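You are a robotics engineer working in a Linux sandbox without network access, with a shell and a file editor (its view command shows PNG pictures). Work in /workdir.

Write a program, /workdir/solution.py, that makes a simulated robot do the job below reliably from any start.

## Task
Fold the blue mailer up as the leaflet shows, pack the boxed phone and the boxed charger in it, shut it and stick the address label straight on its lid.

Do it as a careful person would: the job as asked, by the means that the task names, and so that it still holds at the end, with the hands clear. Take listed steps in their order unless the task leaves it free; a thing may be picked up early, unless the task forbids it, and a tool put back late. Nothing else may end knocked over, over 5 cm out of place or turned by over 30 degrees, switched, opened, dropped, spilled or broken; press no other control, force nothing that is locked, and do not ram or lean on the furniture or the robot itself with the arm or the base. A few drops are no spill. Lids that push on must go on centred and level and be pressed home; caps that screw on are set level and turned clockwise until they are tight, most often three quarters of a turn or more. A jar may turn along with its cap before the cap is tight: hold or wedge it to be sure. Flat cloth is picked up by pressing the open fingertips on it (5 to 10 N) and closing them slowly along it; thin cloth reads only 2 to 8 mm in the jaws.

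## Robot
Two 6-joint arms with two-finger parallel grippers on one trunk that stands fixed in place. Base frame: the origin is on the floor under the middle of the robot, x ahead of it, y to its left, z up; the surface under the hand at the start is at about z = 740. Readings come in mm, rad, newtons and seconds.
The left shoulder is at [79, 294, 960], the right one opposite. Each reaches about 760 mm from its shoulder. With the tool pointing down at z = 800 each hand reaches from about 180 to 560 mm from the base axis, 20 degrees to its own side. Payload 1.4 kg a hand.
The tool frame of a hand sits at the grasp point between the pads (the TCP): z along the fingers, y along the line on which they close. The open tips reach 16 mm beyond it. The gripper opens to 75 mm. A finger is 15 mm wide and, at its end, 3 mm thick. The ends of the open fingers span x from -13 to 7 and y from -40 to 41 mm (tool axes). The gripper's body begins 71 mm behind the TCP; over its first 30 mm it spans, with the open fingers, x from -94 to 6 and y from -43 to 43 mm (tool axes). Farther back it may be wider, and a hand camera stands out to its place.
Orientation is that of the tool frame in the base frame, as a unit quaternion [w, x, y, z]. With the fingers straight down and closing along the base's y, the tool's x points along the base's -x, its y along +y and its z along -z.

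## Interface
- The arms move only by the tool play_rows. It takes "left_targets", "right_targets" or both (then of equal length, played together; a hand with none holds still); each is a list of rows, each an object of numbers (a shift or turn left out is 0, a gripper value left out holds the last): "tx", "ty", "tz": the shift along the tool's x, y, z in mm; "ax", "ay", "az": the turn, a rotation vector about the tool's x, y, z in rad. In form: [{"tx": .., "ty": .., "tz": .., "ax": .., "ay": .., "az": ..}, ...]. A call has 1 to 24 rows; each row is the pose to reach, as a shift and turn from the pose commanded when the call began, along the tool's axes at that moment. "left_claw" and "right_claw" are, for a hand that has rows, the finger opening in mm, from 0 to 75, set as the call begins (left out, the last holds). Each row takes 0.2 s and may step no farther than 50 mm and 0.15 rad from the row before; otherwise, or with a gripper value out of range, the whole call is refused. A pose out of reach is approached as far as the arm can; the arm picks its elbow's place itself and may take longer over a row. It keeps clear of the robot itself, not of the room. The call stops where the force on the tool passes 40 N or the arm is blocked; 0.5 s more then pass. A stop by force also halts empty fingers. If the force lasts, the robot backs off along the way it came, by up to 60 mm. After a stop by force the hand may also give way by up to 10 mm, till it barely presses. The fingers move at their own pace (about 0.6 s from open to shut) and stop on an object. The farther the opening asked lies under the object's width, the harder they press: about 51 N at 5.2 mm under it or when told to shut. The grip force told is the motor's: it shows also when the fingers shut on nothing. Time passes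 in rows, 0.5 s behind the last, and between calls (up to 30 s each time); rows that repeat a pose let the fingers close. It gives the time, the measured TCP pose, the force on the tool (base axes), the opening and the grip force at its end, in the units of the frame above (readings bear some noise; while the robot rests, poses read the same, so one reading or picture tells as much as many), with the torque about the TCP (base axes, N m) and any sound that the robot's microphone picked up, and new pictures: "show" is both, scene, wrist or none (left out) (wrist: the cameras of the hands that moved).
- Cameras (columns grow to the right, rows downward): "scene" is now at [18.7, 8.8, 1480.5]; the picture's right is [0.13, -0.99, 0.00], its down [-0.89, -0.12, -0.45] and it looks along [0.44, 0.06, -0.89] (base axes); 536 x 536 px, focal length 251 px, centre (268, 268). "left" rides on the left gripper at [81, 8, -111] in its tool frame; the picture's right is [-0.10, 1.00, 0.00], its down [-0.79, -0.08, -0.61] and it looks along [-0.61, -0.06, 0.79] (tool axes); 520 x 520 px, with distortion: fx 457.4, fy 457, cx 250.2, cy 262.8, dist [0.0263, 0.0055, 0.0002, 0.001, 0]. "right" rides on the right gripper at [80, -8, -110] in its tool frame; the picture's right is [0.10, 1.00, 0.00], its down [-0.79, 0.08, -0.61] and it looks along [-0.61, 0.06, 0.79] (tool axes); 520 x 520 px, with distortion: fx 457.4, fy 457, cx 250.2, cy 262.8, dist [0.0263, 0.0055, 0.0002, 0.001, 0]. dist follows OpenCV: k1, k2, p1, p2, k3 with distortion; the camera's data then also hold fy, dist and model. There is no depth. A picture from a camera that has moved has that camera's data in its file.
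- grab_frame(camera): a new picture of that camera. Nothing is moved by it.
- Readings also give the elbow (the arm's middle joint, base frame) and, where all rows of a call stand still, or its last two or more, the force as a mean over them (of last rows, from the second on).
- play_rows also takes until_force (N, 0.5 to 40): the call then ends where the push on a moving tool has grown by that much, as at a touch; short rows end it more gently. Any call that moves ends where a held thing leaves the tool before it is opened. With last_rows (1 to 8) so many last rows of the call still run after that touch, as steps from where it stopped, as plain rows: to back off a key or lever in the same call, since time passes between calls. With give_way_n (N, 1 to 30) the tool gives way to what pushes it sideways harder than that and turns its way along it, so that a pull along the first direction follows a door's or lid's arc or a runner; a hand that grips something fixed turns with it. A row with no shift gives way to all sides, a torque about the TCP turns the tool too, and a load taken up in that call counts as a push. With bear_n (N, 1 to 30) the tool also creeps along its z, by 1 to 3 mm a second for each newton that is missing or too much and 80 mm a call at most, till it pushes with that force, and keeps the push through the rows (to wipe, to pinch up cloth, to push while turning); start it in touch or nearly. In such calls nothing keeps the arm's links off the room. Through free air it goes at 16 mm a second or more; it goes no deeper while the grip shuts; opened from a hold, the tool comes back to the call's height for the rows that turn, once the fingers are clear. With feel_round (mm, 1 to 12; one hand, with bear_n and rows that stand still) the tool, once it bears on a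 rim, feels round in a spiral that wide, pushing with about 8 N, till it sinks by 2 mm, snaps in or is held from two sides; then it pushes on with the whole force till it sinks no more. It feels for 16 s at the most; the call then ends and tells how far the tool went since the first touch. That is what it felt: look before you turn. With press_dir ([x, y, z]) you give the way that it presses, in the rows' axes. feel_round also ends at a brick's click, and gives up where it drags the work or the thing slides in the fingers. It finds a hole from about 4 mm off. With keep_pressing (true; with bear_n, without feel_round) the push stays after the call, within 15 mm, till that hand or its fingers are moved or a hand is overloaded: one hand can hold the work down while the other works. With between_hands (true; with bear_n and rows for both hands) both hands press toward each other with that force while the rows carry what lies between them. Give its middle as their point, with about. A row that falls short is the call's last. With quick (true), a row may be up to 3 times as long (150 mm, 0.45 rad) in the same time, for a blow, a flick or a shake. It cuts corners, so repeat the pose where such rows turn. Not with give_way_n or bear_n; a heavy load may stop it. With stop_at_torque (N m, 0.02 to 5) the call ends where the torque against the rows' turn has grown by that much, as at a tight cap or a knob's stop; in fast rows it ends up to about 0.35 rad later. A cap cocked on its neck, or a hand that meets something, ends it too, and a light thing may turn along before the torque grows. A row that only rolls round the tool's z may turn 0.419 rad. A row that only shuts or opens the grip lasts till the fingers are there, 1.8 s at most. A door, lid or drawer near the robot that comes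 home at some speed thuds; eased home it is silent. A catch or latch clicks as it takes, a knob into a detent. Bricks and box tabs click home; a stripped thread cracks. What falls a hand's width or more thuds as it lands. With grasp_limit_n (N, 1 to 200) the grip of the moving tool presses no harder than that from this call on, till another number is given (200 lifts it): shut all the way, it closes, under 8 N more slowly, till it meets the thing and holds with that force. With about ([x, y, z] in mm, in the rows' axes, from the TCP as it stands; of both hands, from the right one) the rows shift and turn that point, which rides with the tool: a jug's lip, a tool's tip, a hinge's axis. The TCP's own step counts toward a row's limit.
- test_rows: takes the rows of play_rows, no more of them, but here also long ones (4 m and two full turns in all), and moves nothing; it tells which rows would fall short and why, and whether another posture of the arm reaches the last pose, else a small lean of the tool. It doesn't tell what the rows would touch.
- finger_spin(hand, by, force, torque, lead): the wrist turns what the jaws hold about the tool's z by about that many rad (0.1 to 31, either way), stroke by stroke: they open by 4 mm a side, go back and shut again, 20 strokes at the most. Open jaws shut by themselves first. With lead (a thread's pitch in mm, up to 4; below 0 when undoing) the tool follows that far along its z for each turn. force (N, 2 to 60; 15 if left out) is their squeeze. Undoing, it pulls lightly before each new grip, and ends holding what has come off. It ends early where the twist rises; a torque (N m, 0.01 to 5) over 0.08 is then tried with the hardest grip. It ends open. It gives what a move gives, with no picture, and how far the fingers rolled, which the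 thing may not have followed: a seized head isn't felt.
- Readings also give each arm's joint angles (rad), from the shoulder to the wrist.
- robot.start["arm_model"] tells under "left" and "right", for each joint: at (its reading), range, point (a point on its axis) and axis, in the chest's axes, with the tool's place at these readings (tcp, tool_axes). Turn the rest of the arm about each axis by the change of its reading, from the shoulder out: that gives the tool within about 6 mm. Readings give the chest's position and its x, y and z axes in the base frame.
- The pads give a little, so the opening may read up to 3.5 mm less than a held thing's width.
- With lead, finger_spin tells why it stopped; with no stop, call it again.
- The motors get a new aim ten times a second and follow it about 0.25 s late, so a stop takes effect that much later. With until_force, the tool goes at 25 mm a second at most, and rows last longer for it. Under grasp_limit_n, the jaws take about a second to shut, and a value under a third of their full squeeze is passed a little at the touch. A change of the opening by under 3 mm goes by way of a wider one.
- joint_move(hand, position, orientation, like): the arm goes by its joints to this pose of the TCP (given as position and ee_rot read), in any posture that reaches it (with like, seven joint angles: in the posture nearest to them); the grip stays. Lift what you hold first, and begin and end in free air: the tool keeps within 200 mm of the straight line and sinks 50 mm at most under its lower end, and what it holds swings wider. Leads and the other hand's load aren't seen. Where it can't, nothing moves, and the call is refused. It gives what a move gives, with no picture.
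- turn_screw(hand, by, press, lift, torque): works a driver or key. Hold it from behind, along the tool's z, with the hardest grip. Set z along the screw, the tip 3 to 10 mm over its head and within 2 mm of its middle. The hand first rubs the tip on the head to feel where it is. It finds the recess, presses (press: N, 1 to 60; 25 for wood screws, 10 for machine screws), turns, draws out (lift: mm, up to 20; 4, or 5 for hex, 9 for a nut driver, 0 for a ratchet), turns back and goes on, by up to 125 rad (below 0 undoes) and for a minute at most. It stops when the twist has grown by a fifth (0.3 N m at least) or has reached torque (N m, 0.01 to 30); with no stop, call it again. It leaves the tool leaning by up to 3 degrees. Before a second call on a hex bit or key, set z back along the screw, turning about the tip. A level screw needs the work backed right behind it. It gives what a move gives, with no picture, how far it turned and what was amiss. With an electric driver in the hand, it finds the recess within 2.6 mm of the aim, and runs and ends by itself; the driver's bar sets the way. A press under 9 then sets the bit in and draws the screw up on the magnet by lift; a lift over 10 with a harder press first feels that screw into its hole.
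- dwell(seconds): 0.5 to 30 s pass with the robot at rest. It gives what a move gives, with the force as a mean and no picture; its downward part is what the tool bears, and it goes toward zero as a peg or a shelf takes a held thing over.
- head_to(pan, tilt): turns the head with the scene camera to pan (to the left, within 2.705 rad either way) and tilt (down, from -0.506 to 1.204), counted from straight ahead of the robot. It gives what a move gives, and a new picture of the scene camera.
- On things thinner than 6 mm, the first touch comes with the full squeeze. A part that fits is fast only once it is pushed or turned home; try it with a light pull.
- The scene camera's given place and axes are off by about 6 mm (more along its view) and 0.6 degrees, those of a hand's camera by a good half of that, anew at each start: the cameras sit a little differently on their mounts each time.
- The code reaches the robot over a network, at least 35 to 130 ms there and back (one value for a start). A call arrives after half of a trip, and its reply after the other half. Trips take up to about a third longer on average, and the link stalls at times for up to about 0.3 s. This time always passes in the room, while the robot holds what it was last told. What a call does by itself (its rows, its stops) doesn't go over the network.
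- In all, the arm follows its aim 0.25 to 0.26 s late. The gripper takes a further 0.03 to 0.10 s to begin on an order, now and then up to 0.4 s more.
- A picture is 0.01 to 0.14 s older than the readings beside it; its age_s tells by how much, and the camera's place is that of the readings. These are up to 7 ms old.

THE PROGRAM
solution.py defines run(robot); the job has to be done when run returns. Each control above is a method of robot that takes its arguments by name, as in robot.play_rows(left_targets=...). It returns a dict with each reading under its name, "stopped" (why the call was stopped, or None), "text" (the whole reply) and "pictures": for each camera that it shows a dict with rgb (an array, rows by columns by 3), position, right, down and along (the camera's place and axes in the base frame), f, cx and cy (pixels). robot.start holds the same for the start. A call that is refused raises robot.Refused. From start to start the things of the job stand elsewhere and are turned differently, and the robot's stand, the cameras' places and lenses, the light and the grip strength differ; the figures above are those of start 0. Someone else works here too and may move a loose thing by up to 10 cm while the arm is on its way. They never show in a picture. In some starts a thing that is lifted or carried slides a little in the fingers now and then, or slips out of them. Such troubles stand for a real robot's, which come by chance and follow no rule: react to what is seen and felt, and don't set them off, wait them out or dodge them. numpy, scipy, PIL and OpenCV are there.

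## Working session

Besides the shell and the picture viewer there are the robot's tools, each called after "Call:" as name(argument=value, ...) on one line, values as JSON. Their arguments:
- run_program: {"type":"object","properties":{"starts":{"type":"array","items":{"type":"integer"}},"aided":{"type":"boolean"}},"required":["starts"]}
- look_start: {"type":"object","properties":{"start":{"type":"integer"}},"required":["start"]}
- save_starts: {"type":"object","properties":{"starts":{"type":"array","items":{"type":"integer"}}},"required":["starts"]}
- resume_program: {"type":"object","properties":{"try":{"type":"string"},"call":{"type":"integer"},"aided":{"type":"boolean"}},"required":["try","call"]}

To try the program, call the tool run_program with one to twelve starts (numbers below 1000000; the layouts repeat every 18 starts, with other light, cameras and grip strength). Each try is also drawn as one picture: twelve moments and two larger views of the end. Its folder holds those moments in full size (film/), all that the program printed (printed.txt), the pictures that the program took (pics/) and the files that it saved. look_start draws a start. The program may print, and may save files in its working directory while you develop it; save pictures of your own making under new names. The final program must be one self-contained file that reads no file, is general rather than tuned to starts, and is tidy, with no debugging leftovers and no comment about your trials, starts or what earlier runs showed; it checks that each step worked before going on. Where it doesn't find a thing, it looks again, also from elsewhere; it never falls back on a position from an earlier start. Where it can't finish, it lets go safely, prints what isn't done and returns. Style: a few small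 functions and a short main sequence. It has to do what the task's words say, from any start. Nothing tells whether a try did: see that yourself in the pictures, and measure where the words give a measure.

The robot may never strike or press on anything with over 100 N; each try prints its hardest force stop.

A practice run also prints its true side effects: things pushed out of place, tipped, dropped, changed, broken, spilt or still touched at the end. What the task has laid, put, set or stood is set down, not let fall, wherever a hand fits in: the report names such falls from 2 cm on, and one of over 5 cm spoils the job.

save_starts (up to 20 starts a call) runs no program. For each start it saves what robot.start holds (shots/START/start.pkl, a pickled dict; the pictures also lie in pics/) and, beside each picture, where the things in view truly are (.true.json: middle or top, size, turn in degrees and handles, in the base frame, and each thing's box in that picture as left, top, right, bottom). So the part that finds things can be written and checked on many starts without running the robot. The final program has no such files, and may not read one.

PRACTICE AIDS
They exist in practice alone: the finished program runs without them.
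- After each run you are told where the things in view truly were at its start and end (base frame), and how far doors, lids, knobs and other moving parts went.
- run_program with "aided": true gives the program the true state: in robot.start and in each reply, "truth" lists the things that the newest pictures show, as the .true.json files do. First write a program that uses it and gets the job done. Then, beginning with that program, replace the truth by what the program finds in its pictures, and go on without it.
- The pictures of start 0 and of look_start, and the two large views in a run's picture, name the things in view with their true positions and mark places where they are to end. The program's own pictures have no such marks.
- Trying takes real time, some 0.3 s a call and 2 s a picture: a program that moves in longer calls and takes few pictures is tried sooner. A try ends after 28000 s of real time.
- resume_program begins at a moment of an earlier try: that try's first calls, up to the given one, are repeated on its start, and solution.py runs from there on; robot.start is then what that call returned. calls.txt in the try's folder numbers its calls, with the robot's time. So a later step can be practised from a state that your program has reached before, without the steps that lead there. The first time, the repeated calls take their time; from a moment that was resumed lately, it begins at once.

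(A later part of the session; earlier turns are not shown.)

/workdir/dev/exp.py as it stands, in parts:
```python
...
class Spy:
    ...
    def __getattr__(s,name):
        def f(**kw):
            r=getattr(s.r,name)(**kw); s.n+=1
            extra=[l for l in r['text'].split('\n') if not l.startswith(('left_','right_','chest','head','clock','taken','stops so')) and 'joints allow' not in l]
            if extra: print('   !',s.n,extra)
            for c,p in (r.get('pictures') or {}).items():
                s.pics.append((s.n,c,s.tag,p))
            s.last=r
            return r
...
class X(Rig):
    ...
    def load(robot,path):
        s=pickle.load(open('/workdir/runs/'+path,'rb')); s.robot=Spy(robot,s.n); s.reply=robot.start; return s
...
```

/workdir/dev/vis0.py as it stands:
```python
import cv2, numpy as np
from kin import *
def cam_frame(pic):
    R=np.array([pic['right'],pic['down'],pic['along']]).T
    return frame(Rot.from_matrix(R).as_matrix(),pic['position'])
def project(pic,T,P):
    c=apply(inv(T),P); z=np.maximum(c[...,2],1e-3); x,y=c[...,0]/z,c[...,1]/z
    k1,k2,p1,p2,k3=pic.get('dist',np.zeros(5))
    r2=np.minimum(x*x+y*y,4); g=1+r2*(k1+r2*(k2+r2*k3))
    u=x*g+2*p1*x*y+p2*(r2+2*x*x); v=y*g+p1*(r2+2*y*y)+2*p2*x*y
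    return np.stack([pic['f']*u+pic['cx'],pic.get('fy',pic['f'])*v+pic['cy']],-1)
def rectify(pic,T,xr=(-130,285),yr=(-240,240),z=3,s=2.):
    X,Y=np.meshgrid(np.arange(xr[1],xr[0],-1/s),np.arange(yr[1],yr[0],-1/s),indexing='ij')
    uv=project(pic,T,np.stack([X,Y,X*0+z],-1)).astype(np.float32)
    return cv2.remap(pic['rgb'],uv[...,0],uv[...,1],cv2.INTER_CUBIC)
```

Call:
run_program(starts=[1,4,6,8,9,15])

```text
start 1: the program ran to its end; ended at 6 s after 5 calls; force stops 0; side effects: none; picture: runs/076_start1/film.png
truly, at the start (base frame, mm): blue mailer middle [463.0, 248.0, 741.0], turned -98.0 degrees; boxed phone middle [478.0, -124.0, 749.0], turned -39.0 degrees; blue mailer inside top [467.0, 248.0, 743.0], turned -98.0 degrees; boxed charger middle [563.0, 17.0, 750.0], turned 147.0 degrees; address label middle [390.0, 582.0, 815.0], turned -79.0 degrees; blue mailer left front ear middle [398.0, 371.0, 741.0], turned to -0.0 degrees (shut 90.0, open 0.0); blue mailer front wall middle [381.0, 259.0, 741.0], turned to 0.0 degrees (shut 90.0, open 0.0); blue mailer left outer wall middle [480.0, 372.0, 741.0], turned to 0.0 degrees (shut 90.0, open 0.0); blue mailer right front ear middle [367.0, 148.0, 741.0], turned to -0.0 degrees (shut 90.0, open 0.0); blue mailer left wall top middle [485.0, 407.0, 741.0], turned to -0.0 degrees (shut 90.0, open 0.0); blue mailer right inner wall middle [437.0, 56.0, 741.0], turned to -0.0 degrees (shut 90.0, open 0.0); blue mailer left inner wall middle [490.0, 440.0, 742.0], turned to -0.0 degrees (shut 90.0, open 0.0); blue mailer right wall top middle [441.0, 90.0, 741.0], turned to -0.0 degrees (shut 90.0, open 0.0); blue mailer right outer wall middle [446.0, 124.0, 741.0], turned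 to -0.0 degrees (shut 90.0, open 0.0); blue mailer left back ear middle [559.0, 349.0, 742.0], turned to 0.0 degrees (shut 90.0, open 0.0); blue mailer back wall middle [546.0, 237.0, 741.0], turned to -0.0 degrees (shut 90.0, open 0.0)
truly, at the end (base frame, mm): blue mailer middle [463.0, 248.0, 741.0], turned -98.0 degrees; boxed phone middle [478.0, -124.0, 749.0], turned -39.0 degrees; blue mailer inside top [467.0, 248.0, 743.0], turned -98.0 degrees; boxed charger middle [563.0, 17.0, 750.0], turned 147.0 degrees; address label middle [390.0, 582.0, 815.0], turned -79.0 degrees; blue mailer left front ear middle [398.0, 371.0, 741.0], turned to -0.0 degrees (shut 90.0, open 0.0); label feeder middle [432.0, 590.0, 777.0], turned -79.0 degrees; blue mailer front wall middle [381.0, 259.0, 741.0], turned to 0.0 degrees (shut 90.0, open 0.0)
truly, parts that move: blue mailer left front ear turns from 90 (shut) to 0 (open) degrees: -0 at the start, -0 to -0 on the way, -0 at the end; blue mailer front wall turns from 90 (shut) to 0 (open) degrees: 0 at the start, 0 to 0 on the way, 0 at the end; blue mailer left outer wall turns from 90 (shut) to 0 (open) degrees: 0 at the start, 0 to 0 on the way, 0 at the end; blue mailer right front ear turns from 90 (shut) to 0 (open) degrees: -0 at the start, -0 to -0 on the way, -0 at the end; blue mailer left wall top turns from 90 (shut) to 0 (open) degrees: -0 at the start, -0 to -0 on the way, -0 at the end; blue mailer right inner wall turns from 90 (shut) to 0 (open) degrees: -0 at the start, -0 to -0 on the way, -0 at the end; blue mailer left inner wall turns from 90 (shut) to 0 (open) degrees: -0 at the start, -0 to -0 on the way, -0 at the end; blue mailer right wall top turns from 90 (shut) to 0 (open) degrees: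 -0 at the start, -0 to -0 on the way, -0 at the end

start 4: the program ran to its end; ended at 6 s after 5 calls; force stops 0; side effects: none; picture: runs/076_start4/film.png
truly, at the start (base frame, mm): blue mailer middle [440.0, -14.0, 741.0], turned -105.0 degrees; boxed phone middle [364.0, -302.0, 749.0], turned 64.0 degrees; blue mailer inside top [444.0, -15.0, 743.0], turned -105.0 degrees; boxed charger middle [546.0, -330.0, 750.0], turned -28.0 degrees; address label middle [462.0, 419.0, 815.0], turned -104.0 degrees; blue mailer left front ear middle [391.0, 116.0, 741.0], turned to -0.0 degrees (shut 90.0, open 0.0); blue mailer right inner wall middle [388.0, -201.0, 741.0], turned to -0.0 degrees (shut 90.0, open 0.0); blue mailer front wall middle [360.0, 8.0, 741.0], turned to 0.0 degrees (shut 90.0, open 0.0); blue mailer right wall top middle [397.0, -168.0, 741.0], turned to -0.0 degrees (shut 90.0, open 0.0); blue mailer right outer wall middle [407.0, -134.0, 741.0], turned to -0.0 degrees (shut 90.0, open 0.0); blue mailer right front ear middle [331.0, -101.0, 741.0], turned to -0.0 degrees (shut 90.0, open 0.0); blue mailer left outer wall middle [473.0, 107.0, 741.0], turned to -0.0 degrees (shut 90.0, open 0.0); blue mailer left wall top middle [482.0, 140.0, 741.0], turned to -0.0 degrees (shut 90.0, open 0.0); blue mailer left inner wall middle [491.0, 173.0, 741.0], turned to -0.0 degrees (shut 90.0, open 0.0); blue mailer right back ear middle [489.0, -144.0, 741.0], turned to 0.0 degrees (shut 90.0, open 0.0); blue mailer left back ear middle [548.0, 73.0, 741.0], turned to 0.0 degrees (shut 90.0, open 0.0)
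truly, at the end (base frame, mm): blue mailer middle [440.0, -14.0, 741.0], turned -105.0 degrees; boxed phone middle [364.0, -302.0, 749.0], turned 64.0 degrees; blue mailer inside top [444.0, -15.0, 743.0], turned -105.0 degrees; boxed charger middle [546.0, -330.0, 750.0], turned -28.0 degrees; address label middle [462.0, 419.0, 815.0], turned -104.0 degrees
truly, parts that move: blue mailer left front ear turns from 90 (shut) to 0 (open) degrees: -0 at the start, -0 to -0 on the way, -0 at the end; blue mailer right inner wall turns from 90 (shut) to 0 (open) degrees: -0 at the start, -0 to -0 on the way, -0 at the end; blue mailer front wall turns from 90 (shut) to 0 (open) degrees: 0 at the start, 0 to 0 on the way, 0 at the end; blue mailer right wall top turns from 90 (shut) to 0 (open) degrees: -0 at the start, -0 to -0 on the way, -0 at the end; blue mailer right outer wall turns from 90 (shut) to 0 (open) degrees: -0 at the start, -0 to -0 on the way, -0 at the end; blue mailer right front ear turns from 90 (shut) to 0 (open) degrees: -0 at the start, -0 to -0 on the way, -0 at the end; blue mailer left outer wall turns from 90 (shut) to 0 (open) degrees: -0 at the start, -0 to -0 on the way, -0 at the end; blue mailer left wall top turns from 90 (shut) to 0 (open) degrees: -0 at the start, -0 to -0 on the way, -0 at the end

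start 6: the program ran to its end; ended at 6 s after 5 calls; force stops 0; side effects: none; picture: runs/076_start6/film.png
truly, at the start (base frame, mm): blue mailer middle [364.0, 65.0, 741.0], turned -57.0 degrees; boxed phone middle [240.0, -214.0, 749.0], turned -38.0 degrees; blue mailer inside top [367.0, 67.0, 743.0], turned -57.0 degrees; boxed charger middle [351.0, -260.0, 750.0], turned 174.0 degrees; address label middle [397.0, 407.0, 815.0], turned -68.0 degrees; blue mailer left outer wall middle [296.0, 169.0, 741.0], turned to -0.0 degrees (shut 90.0, open 0.0); blue mailer left wall top middle [277.0, 199.0, 741.0], turned to -0.0 degrees (shut 90.0, open 0.0); blue mailer left front ear middle [234.0, 114.0, 741.0], turned to -0.0 degrees (shut 90.0, open 0.0); blue mailer left back ear middle [371.0, 203.0, 741.0], turned to 0.0 degrees (shut 90.0, open 0.0); blue mailer front wall middle [295.0, 19.0, 741.0], turned to 0.0 degrees (shut 90.0, open 0.0); blue mailer left inner wall middle [258.0, 227.0, 741.0], turned to -0.0 degrees (shut 90.0, open 0.0); blue mailer back wall middle [434.0, 110.0, 741.0], turned to -0.0 degrees (shut 90.0, open 0.0); blue mailer right front ear middle [357.0, -74.0, 741.0], turned to -0.0 degrees (shut 90.0, open 0.0); blue mailer left lid wing middle [444.0, 242.0, 741.0], turned to 0.0 degrees (shut 90.0, open 0.0); blue mailer lid middle [502.0, 154.0, 741.0], turned to -0.0 degrees (shut 90.0, open 0.0); blue mailer right outer wall middle [432.0, -40.0, 741.0], turned to -0.0 degrees (shut 90.0, open 0.0)
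truly, at the end (base frame, mm): blue mailer middle [364.0, 65.0, 741.0], turned -57.0 degrees; boxed phone middle [240.0, -214.0, 749.0], turned -38.0 degrees; blue mailer inside top [367.0, 67.0, 743.0], turned -57.0 degrees; boxed charger middle [351.0, -260.0, 750.0], turned 174.0 degrees; address label middle [397.0, 407.0, 815.0], turned -68.0 degrees; blue mailer left inner wall middle [258.0, 227.0, 741.0], turned to -0.0 degrees (shut 90.0, open 0.0); label feeder middle [437.0, 423.0, 777.0], turned -68.0 degrees; blue mailer left wall top middle [277.0, 199.0, 741.0], turned to -0.0 degrees (shut 90.0, open 0.0)
truly, parts that move: blue mailer left outer wall turns from 90 (shut) to 0 (open) degrees: -0 at the start, -0 to -0 on the way, -0 at the end; blue mailer left wall top turns from 90 (shut) to 0 (open) degrees: -0 at the start, -0 to -0 on the way, -0 at the end; blue mailer left front ear turns from 90 (shut) to 0 (open) degrees: -0 at the start, -0 to -0 on the way, -0 at the end; blue mailer left back ear turns from 90 (shut) to 0 (open) degrees: 0 at the start, 0 to 0 on the way, 0 at the end; blue mailer front wall turns from 90 (shut) to 0 (open) degrees: 0 at the start, 0 to 0 on the way, 0 at the end; blue mailer left inner wall turns from 90 (shut) to 0 (open) degrees: -0 at the start, -0 to -0 on the way, -0 at the end; blue mailer back wall turns from 90 (shut) to 0 (open) degrees: -0 at the start, -0 to -0 on the way, -0 at the end; blue mailer right front ear turns from 90 (shut) to 0 (open) degrees: -0 at the start, -0 to -0 on the way, -0 at the end

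start 8: the program ran to its end; ended at 6 s after 5 calls; force stops 0; side effects: none; picture: runs/076_start8/film.png
truly, at the start (base frame, mm): blue mailer middle [440.0, 92.0, 741.0], turned -70.0 degrees; boxed phone middle [627.0, -104.0, 749.0], turned -108.0 degrees; blue mailer inside top [443.0, 93.0, 743.0], turned -70.0 degrees; boxed charger middle [430.0, -237.0, 750.0], turned 1.0 degrees; address label middle [416.0, 495.0, 815.0], turned -69.0 degrees; blue mailer left front ear middle [324.0, 169.0, 741.0], turned to -0.0 degrees (shut 90.0, open 0.0); blue mailer left outer wall middle [397.0, 209.0, 741.0], turned to 0.0 degrees (shut 90.0, open 0.0); blue mailer left wall top middle [385.0, 242.0, 741.0], turned to 0.0 degrees (shut 90.0, open 0.0); blue mailer left inner wall middle [373.0, 274.0, 741.0], turned to 0.0 degrees (shut 90.0, open 0.0); blue mailer front wall middle [362.0, 63.0, 742.0], turned to 0.0 degrees (shut 90.0, open 0.0); blue mailer left back ear middle [478.0, 225.0, 741.0], turned to 0.0 degrees (shut 90.0, open 0.0); blue mailer right front ear middle [402.0, -42.0, 742.0], turned to -0.0 degrees (shut 90.0, open 0.0); blue mailer back wall middle [518.0, 120.0, 741.0], turned to 0.0 degrees (shut 90.0, open 0.0); blue mailer left lid wing middle [558.0, 247.0, 741.0], turned to 0.0 degrees (shut 90.0, open 0.0); blue mailer right outer wall middle [482.0, -26.0, 742.0], turned to -0.0 degrees (shut 90.0, open 0.0); blue mailer lid middle [594.0, 148.0, 741.0], turned to -0.0 degrees (shut 90.0, open 0.0)
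truly, at the end (base frame, mm): blue mailer middle [440.0, 92.0, 741.0], turned -70.0 degrees; boxed phone middle [627.0, -104.0, 749.0], turned -108.0 degrees; blue mailer inside top [443.0, 93.0, 743.0], turned -70.0 degrees; boxed charger middle [430.0, -237.0, 750.0], turned 1.0 degrees; address label middle [416.0, 495.0, 815.0], turned -69.0 degrees; label feeder middle [456.0, 510.0, 777.0], turned -69.0 degrees; blue mailer left inner wall middle [373.0, 274.0, 741.0], turned to 0.0 degrees (shut 90.0, open 0.0); blue mailer left wall top middle [385.0, 242.0, 741.0], turned to 0.0 degrees (shut 90.0, open 0.0); blue mailer left front ear middle [324.0, 169.0, 741.0], turned to -0.0 degrees (shut 90.0, open 0.0)
truly, parts that move: blue mailer left front ear turns from 90 (shut) to 0 (open) degrees: -0 at the start, -0 to -0 on the way, -0 at the end; blue mailer left outer wall turns from 90 (shut) to 0 (open) degrees: 0 at the start, 0 to 0 on the way, 0 at the end; blue mailer left wall top turns from 90 (shut) to 0 (open) degrees: 0 at the start, 0 to 0 on the way, 0 at the end; blue mailer left inner wall turns from 90 (shut) to 0 (open) degrees: 0 at the start, 0 to 0 on the way, 0 at the end; blue mailer front wall turns from 90 (shut) to 0 (open) degrees: 0 at the start, 0 to 0 on the way, 0 at the end; blue mailer left back ear turns from 90 (shut) to 0 (open) degrees: 0 at the start, 0 to 0 on the way, 0 at the end; blue mailer right front ear turns from 90 (shut) to 0 (open) degrees: -0 at the start, -0 to -0 on the way, -0 at the end; blue mailer back wall turns from 90 (shut) to 0 (open) degrees: 0 at the start, 0 to 0 on the way, 0 at the end

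start 9: the program ran to its end; ended at 6 s after 5 calls; force stops 0; side effects: none; picture: runs/076_start9/film.png
truly, at the start (base frame, mm): blue mailer middle [317.0, 37.0, 741.0], turned -120.0 degrees; boxed phone middle [257.0, -281.0, 749.0], turned -20.0 degrees; blue mailer inside top [320.0, 35.0, 743.0], turned -120.0 degrees; boxed charger middle [465.0, -353.0, 750.0], turned 142.0 degrees; address label middle [405.0, 331.0, 815.0], turned -70.0 degrees; blue mailer right lid wing middle [406.0, -136.0, 741.0], turned to 0.0 degrees (shut 90.0, open 0.0); blue mailer right back ear middle [330.0, -101.0, 741.0], turned to 0.0 degrees (shut 90.0, open 0.0); blue mailer front wall middle [245.0, 79.0, 741.0], turned to 0.0 degrees (shut 90.0, open 0.0); blue mailer left front ear middle [303.0, 176.0, 741.0], turned to -0.0 degrees (shut 90.0, open 0.0); blue mailer left outer wall middle [379.0, 145.0, 741.0], turned to -0.0 degrees (shut 90.0, open 0.0); blue mailer left wall top middle [397.0, 175.0, 741.0], turned to -0.0 degrees (shut 90.0, open 0.0); blue mailer right inner wall middle [219.0, -130.0, 741.0], turned to -0.0 degrees (shut 90.0, open 0.0); blue mailer right wall top middle [236.0, -101.0, 741.0], turned to -0.0 degrees (shut 90.0, open 0.0); blue mailer back wall middle [388.0, -5.0, 741.0], turned to -0.0 degrees (shut 90.0, open 0.0); blue mailer left back ear middle [444.0, 93.0, 741.0], turned to 0.0 degrees (shut 90.0, open 0.0); blue mailer right outer wall middle [254.0, -71.0, 741.0], turned to -0.0 degrees (shut 90.0, open 0.0)
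truly, at the end (base frame, mm): blue mailer middle [317.0, 37.0, 741.0], turned -120.0 degrees; boxed phone middle [257.0, -281.0, 749.0], turned -20.0 degrees; blue mailer inside top [320.0, 35.0, 743.0], turned -120.0 degrees; boxed charger middle [465.0, -353.0, 750.0], turned 142.0 degrees; address label middle [405.0, 331.0, 815.0], turned -70.0 degrees; label feeder middle [446.0, 346.0, 777.0], turned -70.0 degrees
truly, parts that move: blue mailer right lid wing turns from 90 (shut) to 0 (open) degrees: 0 at the start, 0 to 0 on the way, 0 at the end; blue mailer right back ear turns from 90 (shut) to 0 (open) degrees: 0 at the start, 0 to 0 on the way, 0 at the end; blue mailer front wall turns from 90 (shut) to 0 (open) degrees: 0 at the start, 0 to 0 on the way, 0 at the end; blue mailer left front ear turns from 90 (shut) to 0 (open) degrees: -0 at the start, -0 to -0 on the way, -0 at the end; blue mailer left outer wall turns from 90 (shut) to 0 (open) degrees: -0 at the start, -0 to -0 on the way, -0 at the end; blue mailer left wall top turns from 90 (shut) to 0 (open) degrees: -0 at the start, -0 to -0 on the way, -0 at the end; blue mailer right inner wall turns from 90 (shut) to 0 (open) degrees: -0 at the start, -0 to -0 on the way, -0 at the end; blue mailer right wall top turns from 90 (shut) to 0 (open) degrees: -0 at the start, -0 to -0 on the way, -0 at the end

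start 15: the program ran to its end; ended at 6 s after 5 calls; force stops 0; side effects: none; picture: runs/076_start15/film.png
truly, at the start (base frame, mm): blue mailer middle [295.0, 89.0, 741.0], turned -53.0 degrees; boxed phone middle [254.0, -272.0, 749.0], turned 104.0 degrees; blue mailer inside top [299.0, 92.0, 743.0], turned -53.0 degrees; boxed charger middle [449.0, -210.0, 750.0], turned -104.0 degrees; address label middle [293.0, 396.0, 815.0], turned -57.0 degrees; blue mailer back wall middle [362.0, 139.0, 741.0], turned to -0.0 degrees (shut 90.0, open 0.0); blue mailer lid middle [427.0, 188.0, 741.0], turned to -0.0 degrees (shut 90.0, open 0.0); blue mailer left back ear middle [293.0, 228.0, 741.0], turned to 0.0 degrees (shut 90.0, open 0.0); blue mailer left lid wing middle [364.0, 272.0, 741.0], turned to 0.0 degrees (shut 90.0, open 0.0); blue mailer left outer wall middle [220.0, 189.0, 741.0], turned to -0.0 degrees (shut 90.0, open 0.0); blue mailer right back ear middle [428.0, 48.0, 741.0], turned to 0.0 degrees (shut 90.0, open 0.0); blue mailer right lid wing middle [490.0, 104.0, 741.0], turned to 0.0 degrees (shut 90.0, open 0.0); blue mailer tuck flap middle [489.0, 234.0, 741.0], turned to -0.0 degrees (shut 90.0, open 0.0); blue mailer left wall top middle [200.0, 217.0, 741.0], turned to -0.0 degrees (shut 90.0, open 0.0); blue mailer right front ear middle [298.0, -50.0, 741.0], turned to -0.0 degrees (shut 90.0, open 0.0); blue mailer right outer wall middle [370.0, -11.0, 741.0], turned to -0.0 degrees (shut 90.0, open 0.0)
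truly, at the end (base frame, mm): blue mailer middle [295.0, 89.0, 741.0], turned -53.0 degrees; boxed phone middle [254.0, -272.0, 749.0], turned 104.0 degrees; blue mailer inside top [299.0, 92.0, 743.0], turned -53.0 degrees; boxed charger middle [449.0, -210.0, 750.0], turned -104.0 degrees; address label middle [293.0, 396.0, 815.0], turned -57.0 degrees; label feeder middle [329.0, 419.0, 777.0], turned -57.0 degrees; blue mailer left inner wall middle [179.0, 244.0, 741.0], turned to -0.0 degrees (shut 90.0, open 0.0); blue mailer left wall top middle [200.0, 217.0, 741.0], turned to -0.0 degrees (shut 90.0, open 0.0); blue mailer left back ear middle [293.0, 228.0, 741.0], turned to 0.0 degrees (shut 90.0, open 0.0); blue mailer left outer wall middle [220.0, 189.0, 741.0], turned to -0.0 degrees (shut 90.0, open 0.0); blue mailer left lid wing middle [364.0, 272.0, 741.0], turned to 0.0 degrees (shut 90.0, open 0.0)
truly, parts that move: blue mailer back wall turns from 90 (shut) to 0 (open) degrees: -0 at the start, -0 to -0 on the way, -0 at the end; blue mailer lid turns from 90 (shut) to 0 (open) degrees: -0 at the start, -0 to -0 on the way, -0 at the end; blue mailer left back ear turns from 90 (shut) to 0 (open) degrees: 0 at the start, 0 to 0 on the way, 0 at the end; blue mailer left lid wing turns from 90 (shut) to 0 (open) degrees: 0 at the start, 0 to 0 on the way, 0 at the end; blue mailer left outer wall turns from 90 (shut) to 0 (open) degrees: -0 at the start, -0 to -0 on the way, -0 at the end; blue mailer right back ear turns from 90 (shut) to 0 (open) degrees: 0 at the start, 0 to 0 on the way, 0 at the end; blue mailer right lid wing turns from 90 (shut) to 0 (open) degrees: 0 at the start, 0 to 0 on the way, 0 at the end; blue mailer tuck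 flap turns from 90 (shut) to 0 (open) degrees: -0 at the start, -0 to -0 on the way, -0 at the end
```

```bash
cd /workdir/dev; cat > t.py <<'EOF'
import pickle,glob,cv2,numpy as np
from vis0 import *
ims=[]
for f in sorted(glob.glob('../runs/076_*/survey.pkl')):
    p=pickle.load(open(f,'rb'))['pictures']['scene']
    im=rectify(p,cam_frame(p),(100,1150),(-800,900),740,.45)[:,:,::-1].copy()
    for x in range(200,1100,200): cv2.line(im,(0,int((1150-x)*.45)),(20,int((1150-x)*.45)),(0,0,255))
    cv2.putText(im,f[8:20],(4,18),0,.6,(0,0,0),2); ims.append(im)
cv2.imwrite('../v/a.png',np.vstack([np.hstack(ims[i:i+2]) for i in (0,2,4)]))
EOF
python3 t.py
```

```text
(no output)
```

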